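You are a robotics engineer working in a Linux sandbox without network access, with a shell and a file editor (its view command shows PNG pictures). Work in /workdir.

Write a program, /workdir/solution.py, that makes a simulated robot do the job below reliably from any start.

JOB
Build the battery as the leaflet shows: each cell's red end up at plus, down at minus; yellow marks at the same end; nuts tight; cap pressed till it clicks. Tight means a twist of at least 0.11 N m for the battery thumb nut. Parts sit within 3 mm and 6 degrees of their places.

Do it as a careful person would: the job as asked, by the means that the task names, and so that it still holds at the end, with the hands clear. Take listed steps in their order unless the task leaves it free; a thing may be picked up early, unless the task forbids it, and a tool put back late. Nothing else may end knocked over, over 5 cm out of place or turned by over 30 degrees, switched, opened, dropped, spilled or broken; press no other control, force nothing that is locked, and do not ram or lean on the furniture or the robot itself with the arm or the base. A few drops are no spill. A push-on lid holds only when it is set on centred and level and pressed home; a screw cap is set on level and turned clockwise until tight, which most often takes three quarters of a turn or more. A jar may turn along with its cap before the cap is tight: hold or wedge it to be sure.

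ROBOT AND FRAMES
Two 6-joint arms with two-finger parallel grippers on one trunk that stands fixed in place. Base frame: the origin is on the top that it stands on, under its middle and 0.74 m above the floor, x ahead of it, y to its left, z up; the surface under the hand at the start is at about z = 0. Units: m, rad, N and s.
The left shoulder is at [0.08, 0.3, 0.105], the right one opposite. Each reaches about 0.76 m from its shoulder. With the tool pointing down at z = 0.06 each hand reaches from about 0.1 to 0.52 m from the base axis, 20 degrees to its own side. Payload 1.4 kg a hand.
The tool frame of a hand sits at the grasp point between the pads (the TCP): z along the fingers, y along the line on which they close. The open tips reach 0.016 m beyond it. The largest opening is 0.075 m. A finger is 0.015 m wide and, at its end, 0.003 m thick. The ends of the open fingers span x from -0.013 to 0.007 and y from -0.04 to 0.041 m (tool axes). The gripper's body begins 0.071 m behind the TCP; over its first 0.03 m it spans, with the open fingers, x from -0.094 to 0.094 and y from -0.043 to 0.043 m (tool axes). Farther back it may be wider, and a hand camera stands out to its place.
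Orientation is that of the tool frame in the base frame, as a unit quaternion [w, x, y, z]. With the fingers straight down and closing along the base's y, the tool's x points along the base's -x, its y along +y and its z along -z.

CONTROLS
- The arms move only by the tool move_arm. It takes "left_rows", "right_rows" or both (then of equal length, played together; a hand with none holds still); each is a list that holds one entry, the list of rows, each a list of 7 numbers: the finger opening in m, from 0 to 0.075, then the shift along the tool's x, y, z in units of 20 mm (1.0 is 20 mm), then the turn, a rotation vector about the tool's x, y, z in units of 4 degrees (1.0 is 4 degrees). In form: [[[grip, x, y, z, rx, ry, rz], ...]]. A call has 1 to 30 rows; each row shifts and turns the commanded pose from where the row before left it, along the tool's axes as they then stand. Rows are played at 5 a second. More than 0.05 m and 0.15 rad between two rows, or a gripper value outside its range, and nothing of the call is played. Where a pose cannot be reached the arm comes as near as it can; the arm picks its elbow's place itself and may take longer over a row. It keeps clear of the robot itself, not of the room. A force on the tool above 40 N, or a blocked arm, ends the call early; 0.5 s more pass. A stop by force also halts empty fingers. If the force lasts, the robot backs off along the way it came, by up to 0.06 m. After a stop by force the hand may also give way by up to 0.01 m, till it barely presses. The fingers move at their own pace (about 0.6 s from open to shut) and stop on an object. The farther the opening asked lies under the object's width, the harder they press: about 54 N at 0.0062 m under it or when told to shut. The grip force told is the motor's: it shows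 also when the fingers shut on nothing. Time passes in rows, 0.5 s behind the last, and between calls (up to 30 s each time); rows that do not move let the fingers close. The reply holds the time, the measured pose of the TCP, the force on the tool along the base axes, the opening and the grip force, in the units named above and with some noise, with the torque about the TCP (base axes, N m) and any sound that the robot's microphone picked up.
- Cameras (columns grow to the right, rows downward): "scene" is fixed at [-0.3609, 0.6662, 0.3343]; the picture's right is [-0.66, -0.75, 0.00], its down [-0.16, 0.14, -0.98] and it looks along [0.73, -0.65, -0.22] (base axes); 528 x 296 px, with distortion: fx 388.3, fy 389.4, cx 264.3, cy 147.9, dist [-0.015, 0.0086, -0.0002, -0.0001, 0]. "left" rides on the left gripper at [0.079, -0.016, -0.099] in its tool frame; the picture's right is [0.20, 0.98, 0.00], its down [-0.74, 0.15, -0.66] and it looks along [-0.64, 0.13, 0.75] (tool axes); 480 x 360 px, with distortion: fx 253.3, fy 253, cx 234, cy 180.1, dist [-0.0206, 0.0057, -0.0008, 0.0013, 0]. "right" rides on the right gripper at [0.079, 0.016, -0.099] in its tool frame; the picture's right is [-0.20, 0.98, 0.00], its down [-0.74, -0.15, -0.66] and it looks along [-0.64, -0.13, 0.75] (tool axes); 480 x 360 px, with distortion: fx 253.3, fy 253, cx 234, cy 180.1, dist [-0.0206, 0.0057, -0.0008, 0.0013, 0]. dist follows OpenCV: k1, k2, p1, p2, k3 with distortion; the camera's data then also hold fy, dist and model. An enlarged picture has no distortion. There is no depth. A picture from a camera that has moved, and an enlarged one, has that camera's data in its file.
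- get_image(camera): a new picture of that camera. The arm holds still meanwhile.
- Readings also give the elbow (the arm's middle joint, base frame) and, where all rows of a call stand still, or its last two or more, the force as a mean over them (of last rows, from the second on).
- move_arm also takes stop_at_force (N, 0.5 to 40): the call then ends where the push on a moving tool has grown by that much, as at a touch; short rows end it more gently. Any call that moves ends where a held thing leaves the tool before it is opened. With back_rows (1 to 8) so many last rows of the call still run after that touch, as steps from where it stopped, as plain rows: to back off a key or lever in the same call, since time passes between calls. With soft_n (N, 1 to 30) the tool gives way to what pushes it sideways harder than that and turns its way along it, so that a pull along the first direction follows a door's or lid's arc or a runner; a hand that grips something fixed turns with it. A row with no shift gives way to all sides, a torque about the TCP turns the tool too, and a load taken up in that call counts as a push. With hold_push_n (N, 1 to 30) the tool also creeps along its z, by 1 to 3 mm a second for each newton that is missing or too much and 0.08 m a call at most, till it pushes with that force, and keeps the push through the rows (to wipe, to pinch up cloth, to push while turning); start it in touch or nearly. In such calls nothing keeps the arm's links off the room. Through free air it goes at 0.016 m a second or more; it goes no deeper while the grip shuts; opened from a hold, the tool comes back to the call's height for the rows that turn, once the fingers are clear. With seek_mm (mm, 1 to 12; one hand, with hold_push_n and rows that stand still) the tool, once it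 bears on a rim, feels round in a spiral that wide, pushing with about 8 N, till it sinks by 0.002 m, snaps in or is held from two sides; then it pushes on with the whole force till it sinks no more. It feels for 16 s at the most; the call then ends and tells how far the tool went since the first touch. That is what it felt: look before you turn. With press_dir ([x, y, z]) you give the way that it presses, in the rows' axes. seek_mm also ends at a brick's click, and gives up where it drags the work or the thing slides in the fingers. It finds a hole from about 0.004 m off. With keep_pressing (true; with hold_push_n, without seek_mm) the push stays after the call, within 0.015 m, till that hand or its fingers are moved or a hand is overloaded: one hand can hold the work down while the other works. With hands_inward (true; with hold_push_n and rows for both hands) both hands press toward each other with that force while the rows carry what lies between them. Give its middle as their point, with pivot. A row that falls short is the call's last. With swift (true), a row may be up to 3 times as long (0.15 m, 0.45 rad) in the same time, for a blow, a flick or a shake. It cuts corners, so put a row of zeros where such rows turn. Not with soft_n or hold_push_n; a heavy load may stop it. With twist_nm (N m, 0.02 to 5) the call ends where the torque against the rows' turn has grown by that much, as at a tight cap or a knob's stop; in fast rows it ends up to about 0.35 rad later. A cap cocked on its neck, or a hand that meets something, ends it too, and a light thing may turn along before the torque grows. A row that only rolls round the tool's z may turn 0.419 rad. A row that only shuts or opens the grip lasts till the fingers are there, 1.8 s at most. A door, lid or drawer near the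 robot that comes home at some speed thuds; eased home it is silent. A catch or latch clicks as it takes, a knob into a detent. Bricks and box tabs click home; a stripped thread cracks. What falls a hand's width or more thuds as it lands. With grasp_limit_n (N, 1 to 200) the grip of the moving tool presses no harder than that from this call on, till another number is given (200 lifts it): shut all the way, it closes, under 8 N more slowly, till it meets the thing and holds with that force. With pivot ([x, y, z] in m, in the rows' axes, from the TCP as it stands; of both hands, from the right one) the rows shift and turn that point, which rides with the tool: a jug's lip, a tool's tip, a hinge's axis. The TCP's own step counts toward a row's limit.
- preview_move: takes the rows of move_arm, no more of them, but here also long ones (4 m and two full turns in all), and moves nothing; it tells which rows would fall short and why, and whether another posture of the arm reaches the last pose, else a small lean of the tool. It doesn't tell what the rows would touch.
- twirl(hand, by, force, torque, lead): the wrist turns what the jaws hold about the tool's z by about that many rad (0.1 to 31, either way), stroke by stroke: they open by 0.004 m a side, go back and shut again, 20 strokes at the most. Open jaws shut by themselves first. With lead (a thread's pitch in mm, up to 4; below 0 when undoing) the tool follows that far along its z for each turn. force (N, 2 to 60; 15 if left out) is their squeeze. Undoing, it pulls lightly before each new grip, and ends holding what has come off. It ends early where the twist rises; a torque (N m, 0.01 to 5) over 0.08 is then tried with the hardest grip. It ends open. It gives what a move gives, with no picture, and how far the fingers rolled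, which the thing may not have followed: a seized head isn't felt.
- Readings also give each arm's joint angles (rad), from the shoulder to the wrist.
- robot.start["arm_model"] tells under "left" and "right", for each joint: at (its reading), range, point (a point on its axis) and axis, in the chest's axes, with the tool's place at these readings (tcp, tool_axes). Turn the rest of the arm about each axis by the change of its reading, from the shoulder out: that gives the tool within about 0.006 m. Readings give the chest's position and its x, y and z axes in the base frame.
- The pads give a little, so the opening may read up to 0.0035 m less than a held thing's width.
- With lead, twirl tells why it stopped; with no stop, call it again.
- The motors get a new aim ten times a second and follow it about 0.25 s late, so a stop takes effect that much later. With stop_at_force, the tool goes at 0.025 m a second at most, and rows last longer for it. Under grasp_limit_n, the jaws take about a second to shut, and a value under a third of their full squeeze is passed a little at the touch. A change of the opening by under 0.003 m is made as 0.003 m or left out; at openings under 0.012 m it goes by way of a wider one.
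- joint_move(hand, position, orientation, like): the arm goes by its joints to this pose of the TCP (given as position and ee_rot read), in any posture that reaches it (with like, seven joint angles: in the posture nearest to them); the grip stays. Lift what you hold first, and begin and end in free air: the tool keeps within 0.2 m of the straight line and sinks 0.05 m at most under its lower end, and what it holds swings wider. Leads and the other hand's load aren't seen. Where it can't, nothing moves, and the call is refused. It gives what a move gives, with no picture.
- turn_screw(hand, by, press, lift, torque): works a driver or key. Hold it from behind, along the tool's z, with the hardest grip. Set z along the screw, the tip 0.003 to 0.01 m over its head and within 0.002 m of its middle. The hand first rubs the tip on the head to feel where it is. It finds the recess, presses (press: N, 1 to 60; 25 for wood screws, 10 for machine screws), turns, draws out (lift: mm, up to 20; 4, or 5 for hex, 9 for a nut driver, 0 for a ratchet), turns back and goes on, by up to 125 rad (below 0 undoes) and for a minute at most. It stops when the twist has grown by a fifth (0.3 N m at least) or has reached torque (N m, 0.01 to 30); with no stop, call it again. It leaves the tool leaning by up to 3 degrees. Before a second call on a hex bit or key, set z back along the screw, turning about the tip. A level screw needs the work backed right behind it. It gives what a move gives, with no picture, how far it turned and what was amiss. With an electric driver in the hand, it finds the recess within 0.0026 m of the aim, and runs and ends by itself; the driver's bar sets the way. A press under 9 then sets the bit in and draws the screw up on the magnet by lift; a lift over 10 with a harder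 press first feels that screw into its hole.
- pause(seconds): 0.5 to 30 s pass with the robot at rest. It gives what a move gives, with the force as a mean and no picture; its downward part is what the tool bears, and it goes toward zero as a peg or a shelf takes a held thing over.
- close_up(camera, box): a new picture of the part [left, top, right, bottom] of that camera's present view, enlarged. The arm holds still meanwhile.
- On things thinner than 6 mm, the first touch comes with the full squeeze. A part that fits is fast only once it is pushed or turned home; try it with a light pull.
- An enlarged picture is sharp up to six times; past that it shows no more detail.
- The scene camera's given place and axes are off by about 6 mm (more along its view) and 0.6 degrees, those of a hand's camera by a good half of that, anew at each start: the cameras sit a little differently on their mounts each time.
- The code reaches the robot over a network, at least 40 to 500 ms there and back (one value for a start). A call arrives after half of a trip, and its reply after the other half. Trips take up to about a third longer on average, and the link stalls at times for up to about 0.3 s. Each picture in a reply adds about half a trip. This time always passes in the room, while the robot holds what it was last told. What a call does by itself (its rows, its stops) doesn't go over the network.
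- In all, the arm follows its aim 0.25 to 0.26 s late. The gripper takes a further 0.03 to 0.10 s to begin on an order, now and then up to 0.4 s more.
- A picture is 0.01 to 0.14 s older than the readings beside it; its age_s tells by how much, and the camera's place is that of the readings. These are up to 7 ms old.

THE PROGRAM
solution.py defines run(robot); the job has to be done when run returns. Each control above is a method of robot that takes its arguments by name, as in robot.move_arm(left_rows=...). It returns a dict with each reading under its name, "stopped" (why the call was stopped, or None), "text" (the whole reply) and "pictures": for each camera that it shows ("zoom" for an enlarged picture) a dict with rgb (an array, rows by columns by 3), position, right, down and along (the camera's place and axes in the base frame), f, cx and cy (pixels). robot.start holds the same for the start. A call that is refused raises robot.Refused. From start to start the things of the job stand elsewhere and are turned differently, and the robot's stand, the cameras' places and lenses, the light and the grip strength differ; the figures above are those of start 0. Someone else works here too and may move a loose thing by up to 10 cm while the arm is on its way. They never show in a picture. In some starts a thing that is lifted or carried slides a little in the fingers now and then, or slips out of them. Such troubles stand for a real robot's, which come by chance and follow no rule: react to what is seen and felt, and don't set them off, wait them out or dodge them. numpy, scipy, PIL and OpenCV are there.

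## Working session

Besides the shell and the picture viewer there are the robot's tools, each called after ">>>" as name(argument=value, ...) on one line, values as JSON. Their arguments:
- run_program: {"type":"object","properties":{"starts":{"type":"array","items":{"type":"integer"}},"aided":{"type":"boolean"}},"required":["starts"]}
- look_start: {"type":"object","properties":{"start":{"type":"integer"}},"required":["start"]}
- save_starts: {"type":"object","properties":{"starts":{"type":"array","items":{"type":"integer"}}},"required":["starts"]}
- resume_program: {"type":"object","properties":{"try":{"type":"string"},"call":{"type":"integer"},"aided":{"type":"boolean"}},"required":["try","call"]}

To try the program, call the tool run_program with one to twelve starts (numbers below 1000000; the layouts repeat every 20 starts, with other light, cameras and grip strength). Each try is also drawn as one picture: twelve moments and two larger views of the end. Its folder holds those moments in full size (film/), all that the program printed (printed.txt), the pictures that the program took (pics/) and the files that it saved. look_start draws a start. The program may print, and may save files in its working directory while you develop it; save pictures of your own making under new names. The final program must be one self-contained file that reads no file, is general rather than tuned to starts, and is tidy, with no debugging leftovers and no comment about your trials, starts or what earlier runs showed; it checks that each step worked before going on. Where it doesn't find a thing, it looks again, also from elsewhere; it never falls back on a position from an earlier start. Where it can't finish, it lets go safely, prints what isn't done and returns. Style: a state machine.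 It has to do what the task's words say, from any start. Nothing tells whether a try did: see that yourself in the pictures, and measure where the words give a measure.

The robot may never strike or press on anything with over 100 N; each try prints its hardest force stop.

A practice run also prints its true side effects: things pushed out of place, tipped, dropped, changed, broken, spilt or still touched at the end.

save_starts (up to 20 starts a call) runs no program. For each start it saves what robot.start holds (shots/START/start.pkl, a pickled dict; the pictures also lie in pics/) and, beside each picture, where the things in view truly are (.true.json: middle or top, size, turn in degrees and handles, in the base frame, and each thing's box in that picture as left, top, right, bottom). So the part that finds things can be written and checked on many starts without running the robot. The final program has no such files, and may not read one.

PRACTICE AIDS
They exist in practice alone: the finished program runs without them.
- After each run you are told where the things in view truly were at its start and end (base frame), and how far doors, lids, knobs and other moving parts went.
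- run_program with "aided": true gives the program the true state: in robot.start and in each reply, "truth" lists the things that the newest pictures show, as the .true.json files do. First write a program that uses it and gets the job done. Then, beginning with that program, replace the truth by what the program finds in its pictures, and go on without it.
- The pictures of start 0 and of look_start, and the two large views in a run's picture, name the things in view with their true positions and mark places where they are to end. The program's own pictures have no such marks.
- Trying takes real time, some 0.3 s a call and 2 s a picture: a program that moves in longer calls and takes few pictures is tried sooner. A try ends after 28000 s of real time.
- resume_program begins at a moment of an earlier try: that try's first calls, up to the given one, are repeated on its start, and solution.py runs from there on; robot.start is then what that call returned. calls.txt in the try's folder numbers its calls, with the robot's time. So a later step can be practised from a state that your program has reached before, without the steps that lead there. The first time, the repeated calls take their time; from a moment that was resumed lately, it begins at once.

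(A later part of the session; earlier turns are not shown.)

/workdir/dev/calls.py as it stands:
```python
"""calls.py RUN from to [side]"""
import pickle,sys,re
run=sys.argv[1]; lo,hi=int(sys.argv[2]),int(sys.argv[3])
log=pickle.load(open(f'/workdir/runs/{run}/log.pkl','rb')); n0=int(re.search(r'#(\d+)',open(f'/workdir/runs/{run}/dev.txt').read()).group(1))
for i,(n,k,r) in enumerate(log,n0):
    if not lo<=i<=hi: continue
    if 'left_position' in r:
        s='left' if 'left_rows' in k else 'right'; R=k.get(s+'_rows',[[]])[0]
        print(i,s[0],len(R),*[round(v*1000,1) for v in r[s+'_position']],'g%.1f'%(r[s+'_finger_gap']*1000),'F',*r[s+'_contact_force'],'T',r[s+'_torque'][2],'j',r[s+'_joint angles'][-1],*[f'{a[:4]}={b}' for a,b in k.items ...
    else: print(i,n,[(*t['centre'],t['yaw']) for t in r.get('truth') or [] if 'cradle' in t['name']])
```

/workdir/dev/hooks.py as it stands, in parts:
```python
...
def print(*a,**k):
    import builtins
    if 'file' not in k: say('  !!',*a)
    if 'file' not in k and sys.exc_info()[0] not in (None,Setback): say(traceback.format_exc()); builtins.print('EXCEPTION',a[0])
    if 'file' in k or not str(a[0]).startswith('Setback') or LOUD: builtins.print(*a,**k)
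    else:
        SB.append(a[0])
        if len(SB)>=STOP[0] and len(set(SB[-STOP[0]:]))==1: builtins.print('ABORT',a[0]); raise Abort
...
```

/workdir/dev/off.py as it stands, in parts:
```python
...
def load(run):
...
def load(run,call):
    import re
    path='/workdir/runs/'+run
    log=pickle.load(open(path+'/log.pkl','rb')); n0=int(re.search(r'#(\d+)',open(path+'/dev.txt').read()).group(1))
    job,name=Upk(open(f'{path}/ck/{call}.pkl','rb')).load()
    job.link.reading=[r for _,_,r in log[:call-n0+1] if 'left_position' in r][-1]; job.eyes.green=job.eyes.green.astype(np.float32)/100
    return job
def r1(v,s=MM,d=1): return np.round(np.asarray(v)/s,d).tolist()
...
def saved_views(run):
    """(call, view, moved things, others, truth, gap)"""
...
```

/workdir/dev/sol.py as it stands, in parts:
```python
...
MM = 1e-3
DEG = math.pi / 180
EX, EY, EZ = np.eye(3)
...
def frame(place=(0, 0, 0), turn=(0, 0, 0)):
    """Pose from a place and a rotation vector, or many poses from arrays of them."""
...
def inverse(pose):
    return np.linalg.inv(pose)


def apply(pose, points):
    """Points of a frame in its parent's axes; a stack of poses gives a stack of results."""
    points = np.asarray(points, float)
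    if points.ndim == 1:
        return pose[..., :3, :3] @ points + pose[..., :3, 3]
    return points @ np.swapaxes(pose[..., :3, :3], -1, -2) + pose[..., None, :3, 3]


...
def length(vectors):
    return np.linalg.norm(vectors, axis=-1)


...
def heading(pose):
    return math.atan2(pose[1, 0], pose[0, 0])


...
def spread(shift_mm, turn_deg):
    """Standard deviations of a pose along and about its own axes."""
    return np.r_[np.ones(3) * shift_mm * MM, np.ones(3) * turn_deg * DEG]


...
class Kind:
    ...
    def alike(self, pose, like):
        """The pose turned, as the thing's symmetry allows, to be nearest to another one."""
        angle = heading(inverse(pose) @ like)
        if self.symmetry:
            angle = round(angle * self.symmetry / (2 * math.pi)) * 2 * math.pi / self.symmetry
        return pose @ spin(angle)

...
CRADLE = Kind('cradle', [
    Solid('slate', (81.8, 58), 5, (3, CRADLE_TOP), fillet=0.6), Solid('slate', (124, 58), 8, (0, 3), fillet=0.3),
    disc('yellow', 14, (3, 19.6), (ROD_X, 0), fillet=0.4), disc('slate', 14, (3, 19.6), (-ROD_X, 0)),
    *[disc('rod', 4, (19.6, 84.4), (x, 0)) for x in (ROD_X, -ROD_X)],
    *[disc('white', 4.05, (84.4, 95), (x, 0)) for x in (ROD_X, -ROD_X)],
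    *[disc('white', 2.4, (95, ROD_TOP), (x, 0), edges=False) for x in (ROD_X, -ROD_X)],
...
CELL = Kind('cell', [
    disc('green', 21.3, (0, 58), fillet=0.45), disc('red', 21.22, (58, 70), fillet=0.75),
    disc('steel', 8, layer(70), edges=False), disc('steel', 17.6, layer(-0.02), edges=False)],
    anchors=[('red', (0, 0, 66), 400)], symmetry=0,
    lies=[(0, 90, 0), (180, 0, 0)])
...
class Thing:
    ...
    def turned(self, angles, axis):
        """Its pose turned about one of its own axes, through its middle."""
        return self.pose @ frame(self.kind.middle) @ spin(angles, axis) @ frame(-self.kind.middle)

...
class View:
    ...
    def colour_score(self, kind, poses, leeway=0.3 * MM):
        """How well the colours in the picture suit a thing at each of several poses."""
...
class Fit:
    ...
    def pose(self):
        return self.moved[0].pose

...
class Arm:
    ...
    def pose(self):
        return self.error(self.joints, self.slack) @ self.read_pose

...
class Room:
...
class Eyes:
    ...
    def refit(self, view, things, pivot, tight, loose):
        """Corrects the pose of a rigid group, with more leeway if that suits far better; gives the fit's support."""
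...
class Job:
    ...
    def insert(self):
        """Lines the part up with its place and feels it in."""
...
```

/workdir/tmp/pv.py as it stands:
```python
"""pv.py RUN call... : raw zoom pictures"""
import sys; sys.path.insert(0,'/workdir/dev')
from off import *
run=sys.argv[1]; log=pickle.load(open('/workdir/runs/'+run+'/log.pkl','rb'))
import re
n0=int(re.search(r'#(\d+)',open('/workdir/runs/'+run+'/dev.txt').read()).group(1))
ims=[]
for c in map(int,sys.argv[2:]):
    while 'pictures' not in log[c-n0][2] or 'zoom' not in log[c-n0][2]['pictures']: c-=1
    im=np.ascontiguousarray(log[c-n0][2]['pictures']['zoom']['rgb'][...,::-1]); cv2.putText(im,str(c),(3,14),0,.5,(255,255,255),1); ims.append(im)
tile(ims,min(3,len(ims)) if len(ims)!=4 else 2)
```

View /workdir/tmp/b.png

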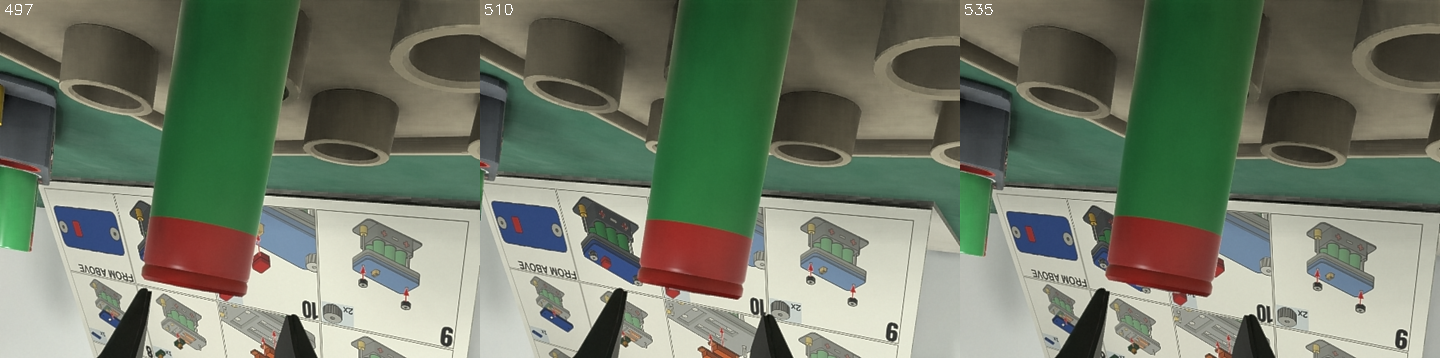

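```bash
cd /workdir; python3 dev/calls.py 068_start166 340 352 | cut -c1-100; python3 tmp/pv.py 068_start166 347 349 351; cat > tmp/t72.py <<'E'
import sys; sys.path.insert(0,'/workdir/dev')
from off import *
job=load('068_start166',351)
c=job.cradle
print(r1(c.pose[:3,3]),heading(c.pose)/DEG)
for t in job.room.things: print(t.kind.name,r1(apply(inverse(c.pose),t.middle)),r1(inverse(c.pose)[:3,:3]@t.pose[:3,2],1,2),t in job.build)
E
python3 tmp/t72.py
```

```text
340 l 26 305.2 269.2 101.6 g0.0 F 0.3 -1.1 0.9 T 0.0 j -1.538 stopped in row 26 (left hand): the hel
341 l 3 305.2 269.2 101.6 g0.0 F -0.1 -0.2 0.7 T -0.01 j -1.538 
342 l 2 305.2 269.2 101.6 g8.0 F 0.2 -0.7 0.2 T -0.03 j -1.538 
343 l 8 302.7 267.0 147.4 g8.0 F -1.0 -0.5 -2.6 T -0.02 j -1.527 
344 l 8 350.6 333.1 175.9 g8.0 F -0.9 -0.4 -2.0 T 0.08 j -1.95 
345 close_up []
346 close_up []
347 l 10 195.2 174.7 147.8 g8.0 F 1.0 1.3 0.4 T 0.0 j -0.475 
348 close_up []
349 l 15 256.4 142.8 137.7 g8.0 F 0.8 -1.5 0.3 T 0.02 j 1.47 
350 close_up []
351 close_up []
352 l 10 169.3 86.4 136.5 g8.0 F -2.2 0.7 -2.9 T 0.06 j 0.6 
[252.8, 164.0, 0.5] 28.276690405816744
cradle [0.0, -0.0, 48.0] [0.0, -0.0, 1.0] True
kit tray [-74.0, -235.8, 4.6] [0.0, -0.0, 1.0] False
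cell tray [138.2, 194.6, 9.4] [0.0, -0.0, 1.0] False
top holder [-79.7, -176.7, 10.6] [-0.0, 0.0, 1.0] False
cover [0.6, -218.5, 8.1] [-0.0, 0.0, 1.0] False
link bar [-137.2, -299.5, 9.6] [-0.01, 0.01, 1.0] False
thumb nut [-6.6, -314.0, 9.4] [-0.0, 0.01, 1.0] False
cell [0.0, 12.5, 39.0] [0.0, -0.0, 1.0] True
cell [214.4, 242.6, 38.6] [-0.0, -0.0, 1.0] False
cell [169.3, 172.3, 38.4] [-0.0, -0.0, 1.0] False
dust cap [-76.7, -320.2, 8.9] [0.02, 0.02, 1.0] False
thumb nut [-31.6, -367.9, 9.3] [0.0, 0.01, 1.0] False
cell [126.4, 272.0, 38.7] [0.0, 0.0, 1.0] False
terminal block [-114.3, -104.1, 14.8] [-0.02, -0.0, 1.0] False
link bar [-224.9, -164.8, 4.0] [-0.01, 0.01, 1.0] False
cell [0.0, -12.5, 39.0] [-0.0, -0.0, -1.0] True
```

View /workdir/tmp/a.png

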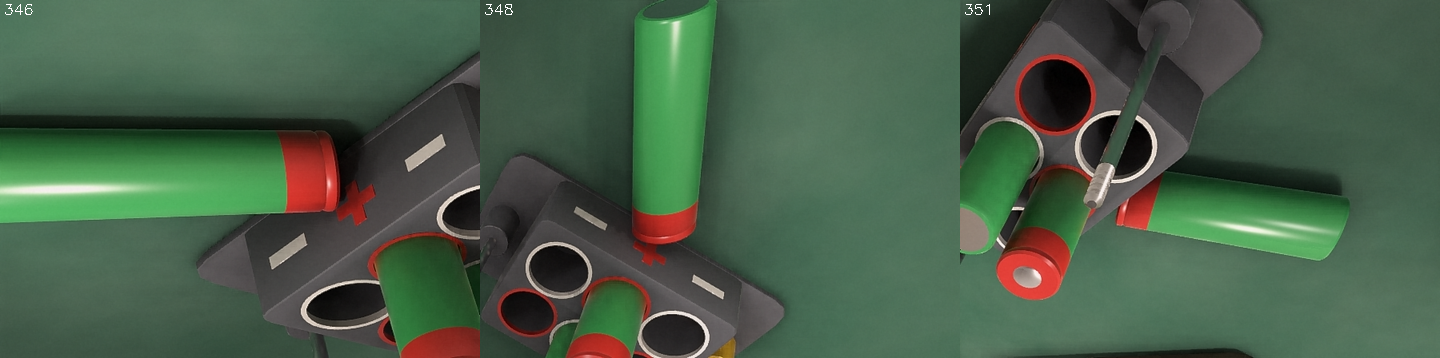

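```bash
cd /workdir; cat > tmp/t73.py <<'E'
import sys; sys.path.insert(0,'/workdir/dev')
from off import *
class E(Eyes):
    def __init__(s,things): s.room=Room([]); s.room.things=things
for run in sys.argv[1:]:
    n=0
    for c,v,ts,os_,truth,gap in saved_views(run):
        cells=[t for t in ts if t.kind is CELL]
        if ts[0].kind is CRADLE and len(cells)==6 and len(ts)==7:
            e=E(ts+os_); out=[]
            for p in cells:
                place=p.pose; r=[]
                for pose in (place,p.turned(math.pi,EX)):
                    p.pose=pose; s=e.refit(v,[p],frame(p.middle),spread(.5,1.5),spread(4,8)); q=CELL.alike(p.pose,pose)
                    r.append('%.2f/%.1f'%(s,length(apply(q,CELL.hull)-apply(pose,CELL.hull)).max()/MM)+' c%.2f'%v.colour_score(CELL,pose[None])[0]); 
                p.pose=place; out.append(r[0]+' ['+r[1]+']')
            print(run,c,' | '.join(out)); n+=1
            if n==1: break
E
python3 tmp/t73.py 068_start163 068_start166 068_start160 068_start171 068_start172
```

```text
068_start163 642 0.00/0.0 c0.27 [0.00/0.0 c0.25] | 0.98/0.3 c0.72 [0.00/0.0 c0.37] | 0.00/0.0 c0.41 [0.00/0.0 c0.30] | 0.99/0.3 c0.83 [0.96/0.6 c0.18] | 0.85/1.0 c0.65 [0.56/1.6 c0.40] | 0.92/0.4 c0.45 [0.65/26.5 c0.32]
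068_start166 696 0.00/0.0 c0.03 [0.00/0.0 c0.20] | 0.99/0.6 c0.90 [0.00/0.0 c0.23] | 1.00/0.3 c0.75 [0.00/0.0 c0.32] | 1.00/0.4 c0.63 [0.44/1.8 c0.40] | 0.83/0.3 c0.36 [0.00/0.0 c0.29] | 0.92/0.8 c0.65 [0.42/1.5 c0.40]
068_start160 528 1.00/1.8 c0.74 [0.00/0.0 c0.40] | 0.87/1.0 c0.77 [0.00/0.0 c0.15] | 0.94/0.8 c0.73 [0.00/0.0 c0.42] | 0.85/1.6 c0.78 [0.00/0.0 c0.47] | 0.95/0.6 c0.80 [0.00/0.0 c0.32] | 0.94/0.6 c0.82 [0.46/0.9 c0.15]
068_start171 513 0.00/0.0 c0.47 [0.42/1.8 c0.32] | 0.95/1.2 c0.76 [0.45/1.2 c0.40] | 0.93/0.4 c0.32 [0.54/0.3 c0.30] | 1.00/0.3 c0.45 [0.00/0.0 c0.29] | 0.92/0.4 c0.62 [0.00/0.0 c0.39] | 0.99/0.3 c0.80 [0.96/0.6 c0.18]
068_start172 533 0.99/0.6 c0.89 [0.00/0.0 c0.24] | 0.84/0.7 c0.72 [0.00/0.0 c0.41] | 0.96/0.6 c0.82 [0.00/0.0 c0.19] | 0.90/0.6 c0.64 [0.00/0.0 c0.39] | 0.93/0.6 c0.65 [0.00/0.0 c0.37] | 1.00/0.5 c0.40 [0.00/0.0 c0.27]
```

```bash
cd /workdir; sed -n 1,354p src/s3_vision.py
```

```text
# ---------------------------------------------------------------------------------------------
# Pictures: colours, what hides what, and fitting shapes to edges

def colour_features(rgb):
    """Two measures of hue that shade leaves alone, and the brightness."""
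    logs = np.log(np.asarray(rgb, np.float32) + 8)
    return np.stack([logs[..., 0] - logs[..., 1], logs[..., 1] - logs[..., 2], logs.mean(-1)], -1)


PALETTE = colour_features(list(COLOURS.values()))
TABLE, BEIGE = COLOUR_INDEX['table'], COLOUR_INDEX['beige']


def likeness(features, colour):
    """How well colour features suit colours of the palette, from 0 to 1."""
    model = PALETTE[colour]
    strength, hue = length(model[..., :2]), unit(model[..., :2] + 1e-4)
    off = features - model
    along = (off[..., :2] * hue).sum(-1) / (0.08 + 0.33 * strength)
    across = (off[..., 0] * hue[..., 1] - off[..., 1] * hue[..., 0]) / (0.07 + 0.09 * strength)
    bright = off[..., 2] / (0.5 + 0.3 * strength)
    return np.exp(-(along ** 2 + across ** 2 + bright ** 2) / 2)


def cast(eye, points, bodies):
    """Follows rays from the eye through points.

    Bodies are (pose, solids) pairs.  Gives for each ray the share of the way to its point at
    which it first hits, the colour there, and the number of the body and of its solid.
    """
    rays = points - eye
    first = np.full(len(rays), np.inf)
    colour, owner = np.full(len(rays), TABLE), np.full((len(rays), 2), -1)
    for number, (pose, solids) in enumerate(bodies):
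        origin, local = apply(inverse(pose), eye), rays @ pose[:3, :3]
        centres = np.array([solid.centre for solid in solids]) - origin
        misses = (centres ** 2).sum(1) - (unit(local) @ centres.T) ** 2
        for index, solid in enumerate(solids):
            near = np.flatnonzero(misses[:, index] < solid.reach ** 2)
            if len(near):
                slopes = local[near] @ solid.normals.T + 1e-12
                shares = (solid.offsets - solid.normals @ origin) / slopes
                enter = np.where(slopes < 0, shares, -np.inf).max(1)
                leave = np.where(slopes > 0, shares, np.inf).min(1)
                hit = (0 < enter) & (enter < leave) & (enter < first[near])
                near = near[hit]
                first[near], colour[near], owner[near] = enter[hit], solid.colour, (number, index)
    return first, colour, owner


class View:
    """A hand camera's picture, with the state of its arm."""

    def __init__(self, arm, picture):
        self.arm, self.joints, self.slack, self.read_pose = arm, arm.joints, arm.slack, arm.read_pose
        self.hand = hand_hulls(arm.gap)
        self.focal, self.centre = picture['f'], np.array([picture['cx'], picture['cy']])
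        self.size = np.array(picture['rgb'].shape[1::-1])
        self.rgb = cv2.GaussianBlur(picture['rgb'].astype(np.float32), (0, 0), 0.7)
        self.features = colour_features(self.rgb)
        self.features -= self.colour_cast()
        self.maps = {}
        self.settle()
        self.free = self.mask([(self.tool, self.hand)])

    def colour_cast(self):
        """The camera's error of colour and brightness, judged by the table's green."""
        sample, tint = self.features[::4, ::4].reshape(-1, 3), self.arm.tint
        for _ in range(3):
            table = sample[likeness(sample - tint, TABLE) > 0.3]
            if len(table) < 0.15 * len(sample):
                return self.arm.tint
            tint = np.median(table, axis=0) - PALETTE[TABLE]
        self.arm.tint = (self.arm.tint + tint) / 2
        return tint

    def settle(self):
        """Takes the camera's pose from the arm's calibration as it now stands."""
        self.tool = self.arm.error(self.joints, self.slack) @ self.read_pose
        self.pose = self.tool @ self.arm.camera
        self.eye = self.pose[:3, 3]

    def project(self, points):
        """Pixels and depths of points."""
        local = (points - self.eye) @ self.pose[:3, :3]
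        depth = np.maximum(local[..., 2], 1e-3)
        return self.focal * local[..., :2] / depth[..., None] + self.centre, depth

    def ray(self, pixel):
        return self.pose[:3, :3] @ np.r_[(pixel - self.centre) / self.focal, 1]

    def within(self, pixels, margin=0):
        return np.all((pixels >= margin) & (pixels <= self.size - 1 - margin), axis=-1)

    def mask(self, bodies):
        """Picture that is 0 where the bodies show and 1 elsewhere."""
        columns, rows = np.meshgrid(*(np.arange(1.5, size, 4) for size in self.size))
        local = np.c_[(np.c_[columns.ravel(), rows.ravel()] - self.centre) / self.focal, np.ones(rows.size)]
        clear = cast(self.eye, apply(self.pose, local), bodies)[2][:, 0] < 0
        clear = cv2.erode(clear.reshape(rows.shape).astype(np.uint8), None)
        return cv2.resize(clear, tuple(self.size), interpolation=cv2.INTER_NEAREST)

    def look_up(self, image, points):
        """An image's values where points show, and which of the points are in free view."""
        pixels = self.project(points)[0]
        column, row = np.moveaxis(np.clip(pixels + 0.5, 0, self.size - 1).astype(int), -1, 0)
        return image[row, column], self.within(pixels) & (self.free[row, column] > 0)

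    def colour_map(self, colour, grown=0):
        """Where a colour shows rather than the table or a tray, with its patches grown by some pixels."""
        if (colour, grown) not in self.maps:
            if grown:
                image = cv2.dilate(self.colour_map(colour), None, iterations=grown)
            elif colour == COLOUR_INDEX['ground']:
                image = np.float32(0.25) * (self.shows_table() | self.shows_tray())
            else:
                image = likeness(self.features, colour)
                if colour not in (TABLE, BEIGE, COLOUR_INDEX['mirror'], COLOUR_INDEX['rod']):
                    image *= np.minimum(image / (self.colour_map(TABLE) + self.colour_map(BEIGE) + 1e-3), 1)
            self.maps[colour, grown] = image
        return self.maps[colour, grown]

    def shows_table(self):
        return self.colour_map(TABLE) > 0.3

    def shows_tray(self):
        return self.colour_map(BEIGE) > 0.4

    def shows_print(self):
        """Where fine dark detail lies on a pale ground."""
        bright = np.ascontiguousarray(self.features[..., 2])
        detail = cv2.morphologyEx(bright, cv2.MORPH_BLACKHAT, np.ones((5, 5))) > 0.12
        pale = (length(self.features[..., :2]) < 0.2) & (bright > 4.75)
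        detail, pale = (cv2.blur(image.astype(np.float32), (31, 31)) for image in (detail, pale))
        return (detail > 0.04) & (pale > 0.45)

    def blobs(self, colour):
        """Middles and areas of the patches of a colour, in pixels."""
        patches = ((self.colour_map(colour) > 0.25) & (self.free > 0)).astype(np.uint8)
        _, _, stats, middles = cv2.connectedComponentsWithStats(patches)
        return [(middle, area) for middle, area in zip(middles[1:], stats[1:, 4]) if area >= 8]

    def bodies(self, things):
        return [(thing.pose, thing.solids) for thing in things] + [(self.tool, self.hand)]

    def colour_score(self, kind, poses, leeway=0.3 * MM):
        """How well the colours in the picture suit a thing at each of several poses."""
        grown = min(int(leeway * self.focal / self.project(poses[0, :3, 3])[1] + 0.5), 10)
        total, weights = np.zeros(len(poses)), np.zeros(len(poses))
        for colour, points, normals, weight in kind.guise(poses[0]).patches:
            places = apply(poses, points)
            facing = np.maximum((normals @ np.swapaxes(poses[:, :3, :3], 1, 2) * unit(self.eye - places)).sum(2), 0)
            values, seen = self.look_up(self.colour_map(colour, grown), places)
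            weight = weight * (facing.mean(1) + 1e-9) ** -0.7
            total += weight * (facing * np.where(seen, np.minimum(2.5 * values, 1), 0.35)).mean(1)
            weights += weight * facing.mean(1)
        return total / weights

    def edges(self, things, others):
        """Where the things' edges should show: points, ways across them, colours inside and outside."""
        rows = []
        for number, thing in enumerate(things):
            eye = apply(inverse(thing.pose), self.eye)
            for index, solid in enumerate(thing.solids):
                if solid.edges:
                    points, across = solid.contour(eye)
                    rows.append(np.c_[apply(thing.pose, points), across @ thing.pose[:3, :3].T,
                                      np.tile((number, index, 0.35 * MM + 0.6 * solid.fillet), (len(points), 1))])
        rows = np.vstack(rows)
        rows = rows[self.within(self.project(rows[:, :3])[0], 4)]
        points, across, owner, offset = rows[:, :3], rows[:, 3:6], rows[:, 6:8], rows[:, 8:]
        share, colour, hit = cast(self.eye, np.r_[points - offset * across, points + offset * across],
                                  self.bodies(things + others))
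        count = len(points)
        inner, outer = colour[:count], colour[count:]
        overhung = (hit[count:, 0] != owner[:, 0]) & (share[count:] < 0.98)
        keep = np.all(hit[:count] == owner, axis=1) & (inner != outer) & ~overhung
        return points[keep], across[keep], inner[keep], outer[keep]

    def find_edges(self, pixels, normals, inner, outer, windows):
        """Distance along each normal to the edge that suits best, and how good that edge is."""
        reach = int(windows.max()) + 4
        stations = np.arange(-reach, reach + 1)
        grid = (pixels[:, None] + normals[:, None] * stations[:, None]).astype(np.float32)
        rgb, features = (cv2.remap(image, grid, None, cv2.INTER_LINEAR, borderMode=cv2.BORDER_REPLICATE)
                         for image in (self.rgb, self.features))
        slope = length(rgb[:, 2:] - rgb[:, :-2])
        before, here, after = slope[:, 1:-3], slope[:, 2:-2], slope[:, 3:-1]
        inside, outside = features[:, 1:-5], features[:, 5:-1]
        contrast = np.minimum(length((inside - outside) * (1, 1, 0.7)) / 0.35, 1)
        own, other = (likeness(inside, colour[:, None]) ** 0.3 for colour in (inner, outer))
        beyond_own, beyond_other = (likeness(outside, colour[:, None]) ** 0.3 for colour in (inner, outer))
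        quality = contrast * np.clip(0.5 + own - other + beyond_other - beyond_own, 0.05, 1) * np.minimum(0.2 + own, 1)
        quality *= (here >= before) & (here > after) & (here > 4)
        offsets = stations[3:-3] + (before - after) / (2 * np.minimum(before - 2 * here + after, -1e-3))
        best = np.argmax(quality * np.exp(-(stations[3:-3] / windows[:, None]) ** 2), axis=1)
        picked = np.arange(len(best)), best
        return np.clip(offsets[picked], -reach, reach), quality[picked]


class Fit:
    """Moves a rigid group of things till its edges lie on those in the pictures.

    The group may shift along and turn about the axes of the pivot, by about the given spreads.
    """

    def __init__(self, things, views, others, pivot, spreads, windows=(4, 2.5, 1.5, 1, 0.6)):
        self.things, self.pivot = things, pivot
        self.moved = [Thing(thing.kind, thing.pose) for thing in things]
        self.step = np.zeros(7)
        self.support = self.count = 0
        self.spreads, self.covariance = spreads, np.diag(spreads ** 2)
        prior = np.diag(np.r_[spreads, 0.1 * MM] ** -2.0)
        for window in windows:
            rows = np.vstack([self.measure(view, others, window * MM) for view in views])
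            self.count = len(rows)
            if self.count < 8:
                self.support = 0
                return
            jacobian, (gaps, quality, noise, width) = rows[:, :7], rows[:, 7:].T
            delta = np.zeros(7)
            for scale in (0.6 * width, 0.3 * width, 0.2 * width):
                residual = gaps - jacobian @ delta
                weights = quality / (1 + (residual / np.maximum(scale, noise)) ** 2) / noise ** 2
                information = (jacobian.T * weights) @ jacobian * min(1, 60 / self.count)
                pull = (jacobian.T * weights) @ gaps * min(1, 60 / self.count)
                delta = np.linalg.solve(information + prior, pull - prior @ self.step)
            self.step += delta
            self.support = np.mean((np.abs(gaps - jacobian @ delta) < 3 * noise) & (quality > 0.25))
            for moved, thing in zip(self.moved, things):
                moved.pose = self.motion @ thing.pose
            self.covariance = np.linalg.inv(information + prior)[:6, :6]

    @property
    def motion(self):
        return nudged(self.pivot, self.step) @ inverse(self.pivot)

    @property
    def pose(self):
        return self.moved[0].pose

    @property
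    def credit(self):
        """The support, less something for a step that is far larger than the spreads allow."""
        return self.support - min(0.02 * np.maximum((self.step[:6] / self.spreads) ** 2 - 2, 0).sum(), 0.3)

    def measure(self, view, others, window):
        """One row for each edge point: its Jacobian, gap, quality, noise and window, all in metres."""
        points, across, inner, outer = view.edges(self.moved, others)
        if not len(points):
            return np.zeros((0, 11))
        pixels, depth = view.project(points)
        sight = unit(points - view.eye)
        along = view.project(points + 1e-4 * np.cross(sight, across))[0] - pixels
        normals = unit(np.c_[along[:, 1], -along[:, 0]])
        gain = ((view.project(points + 1e-4 * across)[0] - pixels) * normals).sum(1) / 1e-4
        normals *= np.sign(gain)[:, None]
        out = unit(across - sight * (across * sight).sum(1)[:, None])
        pixel = np.abs((across * out).sum(1) / gain)
        windows = np.clip(window / pixel, 2, 40)
        offsets, quality = view.find_edges(pixels, normals, inner, outer, windows)
        out = out @ self.pivot[:3, :3]
        lever = apply(inverse(self.pivot), points) - self.step[:3]
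        return np.c_[out, np.cross(lever, out), np.ones(len(out)), offsets * pixel - self.step[6], quality,
                     np.hypot(0.4 * pixel, 0.12 * MM), windows * pixel]

    def accept(self):
        for thing, moved in zip(self.things, self.moved):
            thing.pose = moved.pose


def on_level(eye, ray, level=0.0):
    return eye + ray * (level - eye[2]) / ray[2]


def guesses(view, kind, landing):
    """Likely poses of things of a kind, from the patches of their telling colours."""
    for rest in kind.rests:
        round_about = kind.symmetry == 0 and abs(rest[2, 2]) > 0.9
        for colour, anchor, area in kind.guise(rest).anchors:
            for middle, pixels in view.blobs(colour):
                ray = view.ray(middle)
                if ray[2] > -0.25:
                    continue
                poses = spin(np.arange(0, 360, 360 if round_about else 10) * DEG) @ rest
                anchors = apply(poses, anchor)
                place = landing(view.eye - anchors[0, 2] * EZ, ray) + anchors[0, 2] * EZ
                if not 0.15 < pixels * (view.project(place)[1] / view.focal) ** 2 / area < 3.5:
                    continue
                poses[:, :3, 3] += place - anchors
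                shift = math.sqrt(area) / 6 + 1 * MM
                scores = view.colour_score(kind, poses, min(shift, 2 * MM))
                if scores.max() > 0.35:
                    spreads = np.array([shift, shift, 0, 0, 0, 5 * DEG])
                    yield climb([view], kind, poses[np.argsort(-scores)[:4]], spreads)


def tumbled(views, kind, spot, others):
    """Likely poses of a thing near a spot that may be turned in any way, from the colours in several pictures."""
    colour, anchor, _ = kind.anchors[0]
    points = spot + RANDOM.uniform(-1, 1, (20000, 3)) * (kind.radius + 0.01)
    points = points[(points[:, 2] > 0) & np.all([other.distance(points) > 2 * MM for other in others], axis=0)]
    shown = sum(np.multiply(*view.look_up(view.colour_map(colour), points)) ** 0.3 for view in views)
    places = np.tile(points[np.argsort(-shown)[:100]], (20, 1))
    poses = frame(places, Rotation.random(len(places), RANDOM).as_rotvec()) @ frame(-anchor)
    scores = sum(view.colour_score(kind, poses, 2 * MM) for view in views)
    return [climb(views, kind, poses[[k]], spread(3, 10), 5) for k in np.argsort(-scores)[:6]]


def climb(views, kind, poses, spreads, rounds=3):
    """Improves poses by trying others round them; gives the best score and its pose."""
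    for number, scale in enumerate(np.geomspace(1, 0.3, rounds)):
        steps = np.random.default_rng(number).normal(size=(40, 6)) * (np.arange(40) > 0)[:, None] * spreads * scale
        pivots = frame(apply(poses, kind.middle))[:, None]
        poses = (pivots @ frame(steps[:, :3], steps[:, 3:]) @ inverse(pivots) @ poses[:, None]).reshape(-1, 4, 4)
        scores = np.mean([view.colour_score(kind, poses, scale ** 2 * 1.5 * MM) for view in views], axis=0)
        poses = poses[np.argsort(-scores)[:2]]
    return scores.max(), poses[0]


def fit_from_all_sides(views, thing, others):
    """Fits a thing to several pictures, as it rests or else tilted; gives the merit."""
    results = []
    for tilt, worth in ((1, 1.0), (12, 0.95)):
        whole = Fit([thing], views, others, frame(thing.middle), spread(6, (tilt, tilt, 12)), (6, 4, 3, 2, 1.5, 1))
        fits = [Fit(whole.moved, [view], others, frame(thing.middle), spread(1.5, 1), (3, 2, 1.2, 0.8, 0.6))
                for view in views]
        merits = [fit.support * view.colour_score(thing.kind, fit.pose[None])[0] for fit, view in zip(fits, views)]
        results.append((worth * np.mean(merits), whole.pose))
    merit, thing.pose = max(results, key=lambda result: result[0])
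    return merit


def detect(view, kind, others, landing, doubt):
    """Things of a kind in a picture, the surest first."""
    found = []
    for score, pose in sorted(guesses(view, kind, landing), key=lambda guess: -guess[0]):
        if score < 0.5:
            break
        thing = Thing(kind, pose)
        spreads = spread((6, 6, 0.5), (0.7, 0.7, 8)) + doubt * np.array([0, 0, 0.15, 0.7, 0.7, 0])
        fit = Fit([thing], [view], others, frame(thing.middle), spreads)
        fit.accept()
        colours = view.colour_score(kind, thing.pose[None])[0]
        if fit.support > 0.55 and colours > 0.55 and fit.count > 25:
            found.append((fit.support * colours * (1 if lean(pose) < 0.5 else 0.9), thing))
    things = []
    for merit, thing in sorted(found, key=lambda pair: -pair[0]):
        thing.merit = merit
        if not any(thing.overlaps(other) for other in things):
            things.append(thing)
    return things
```

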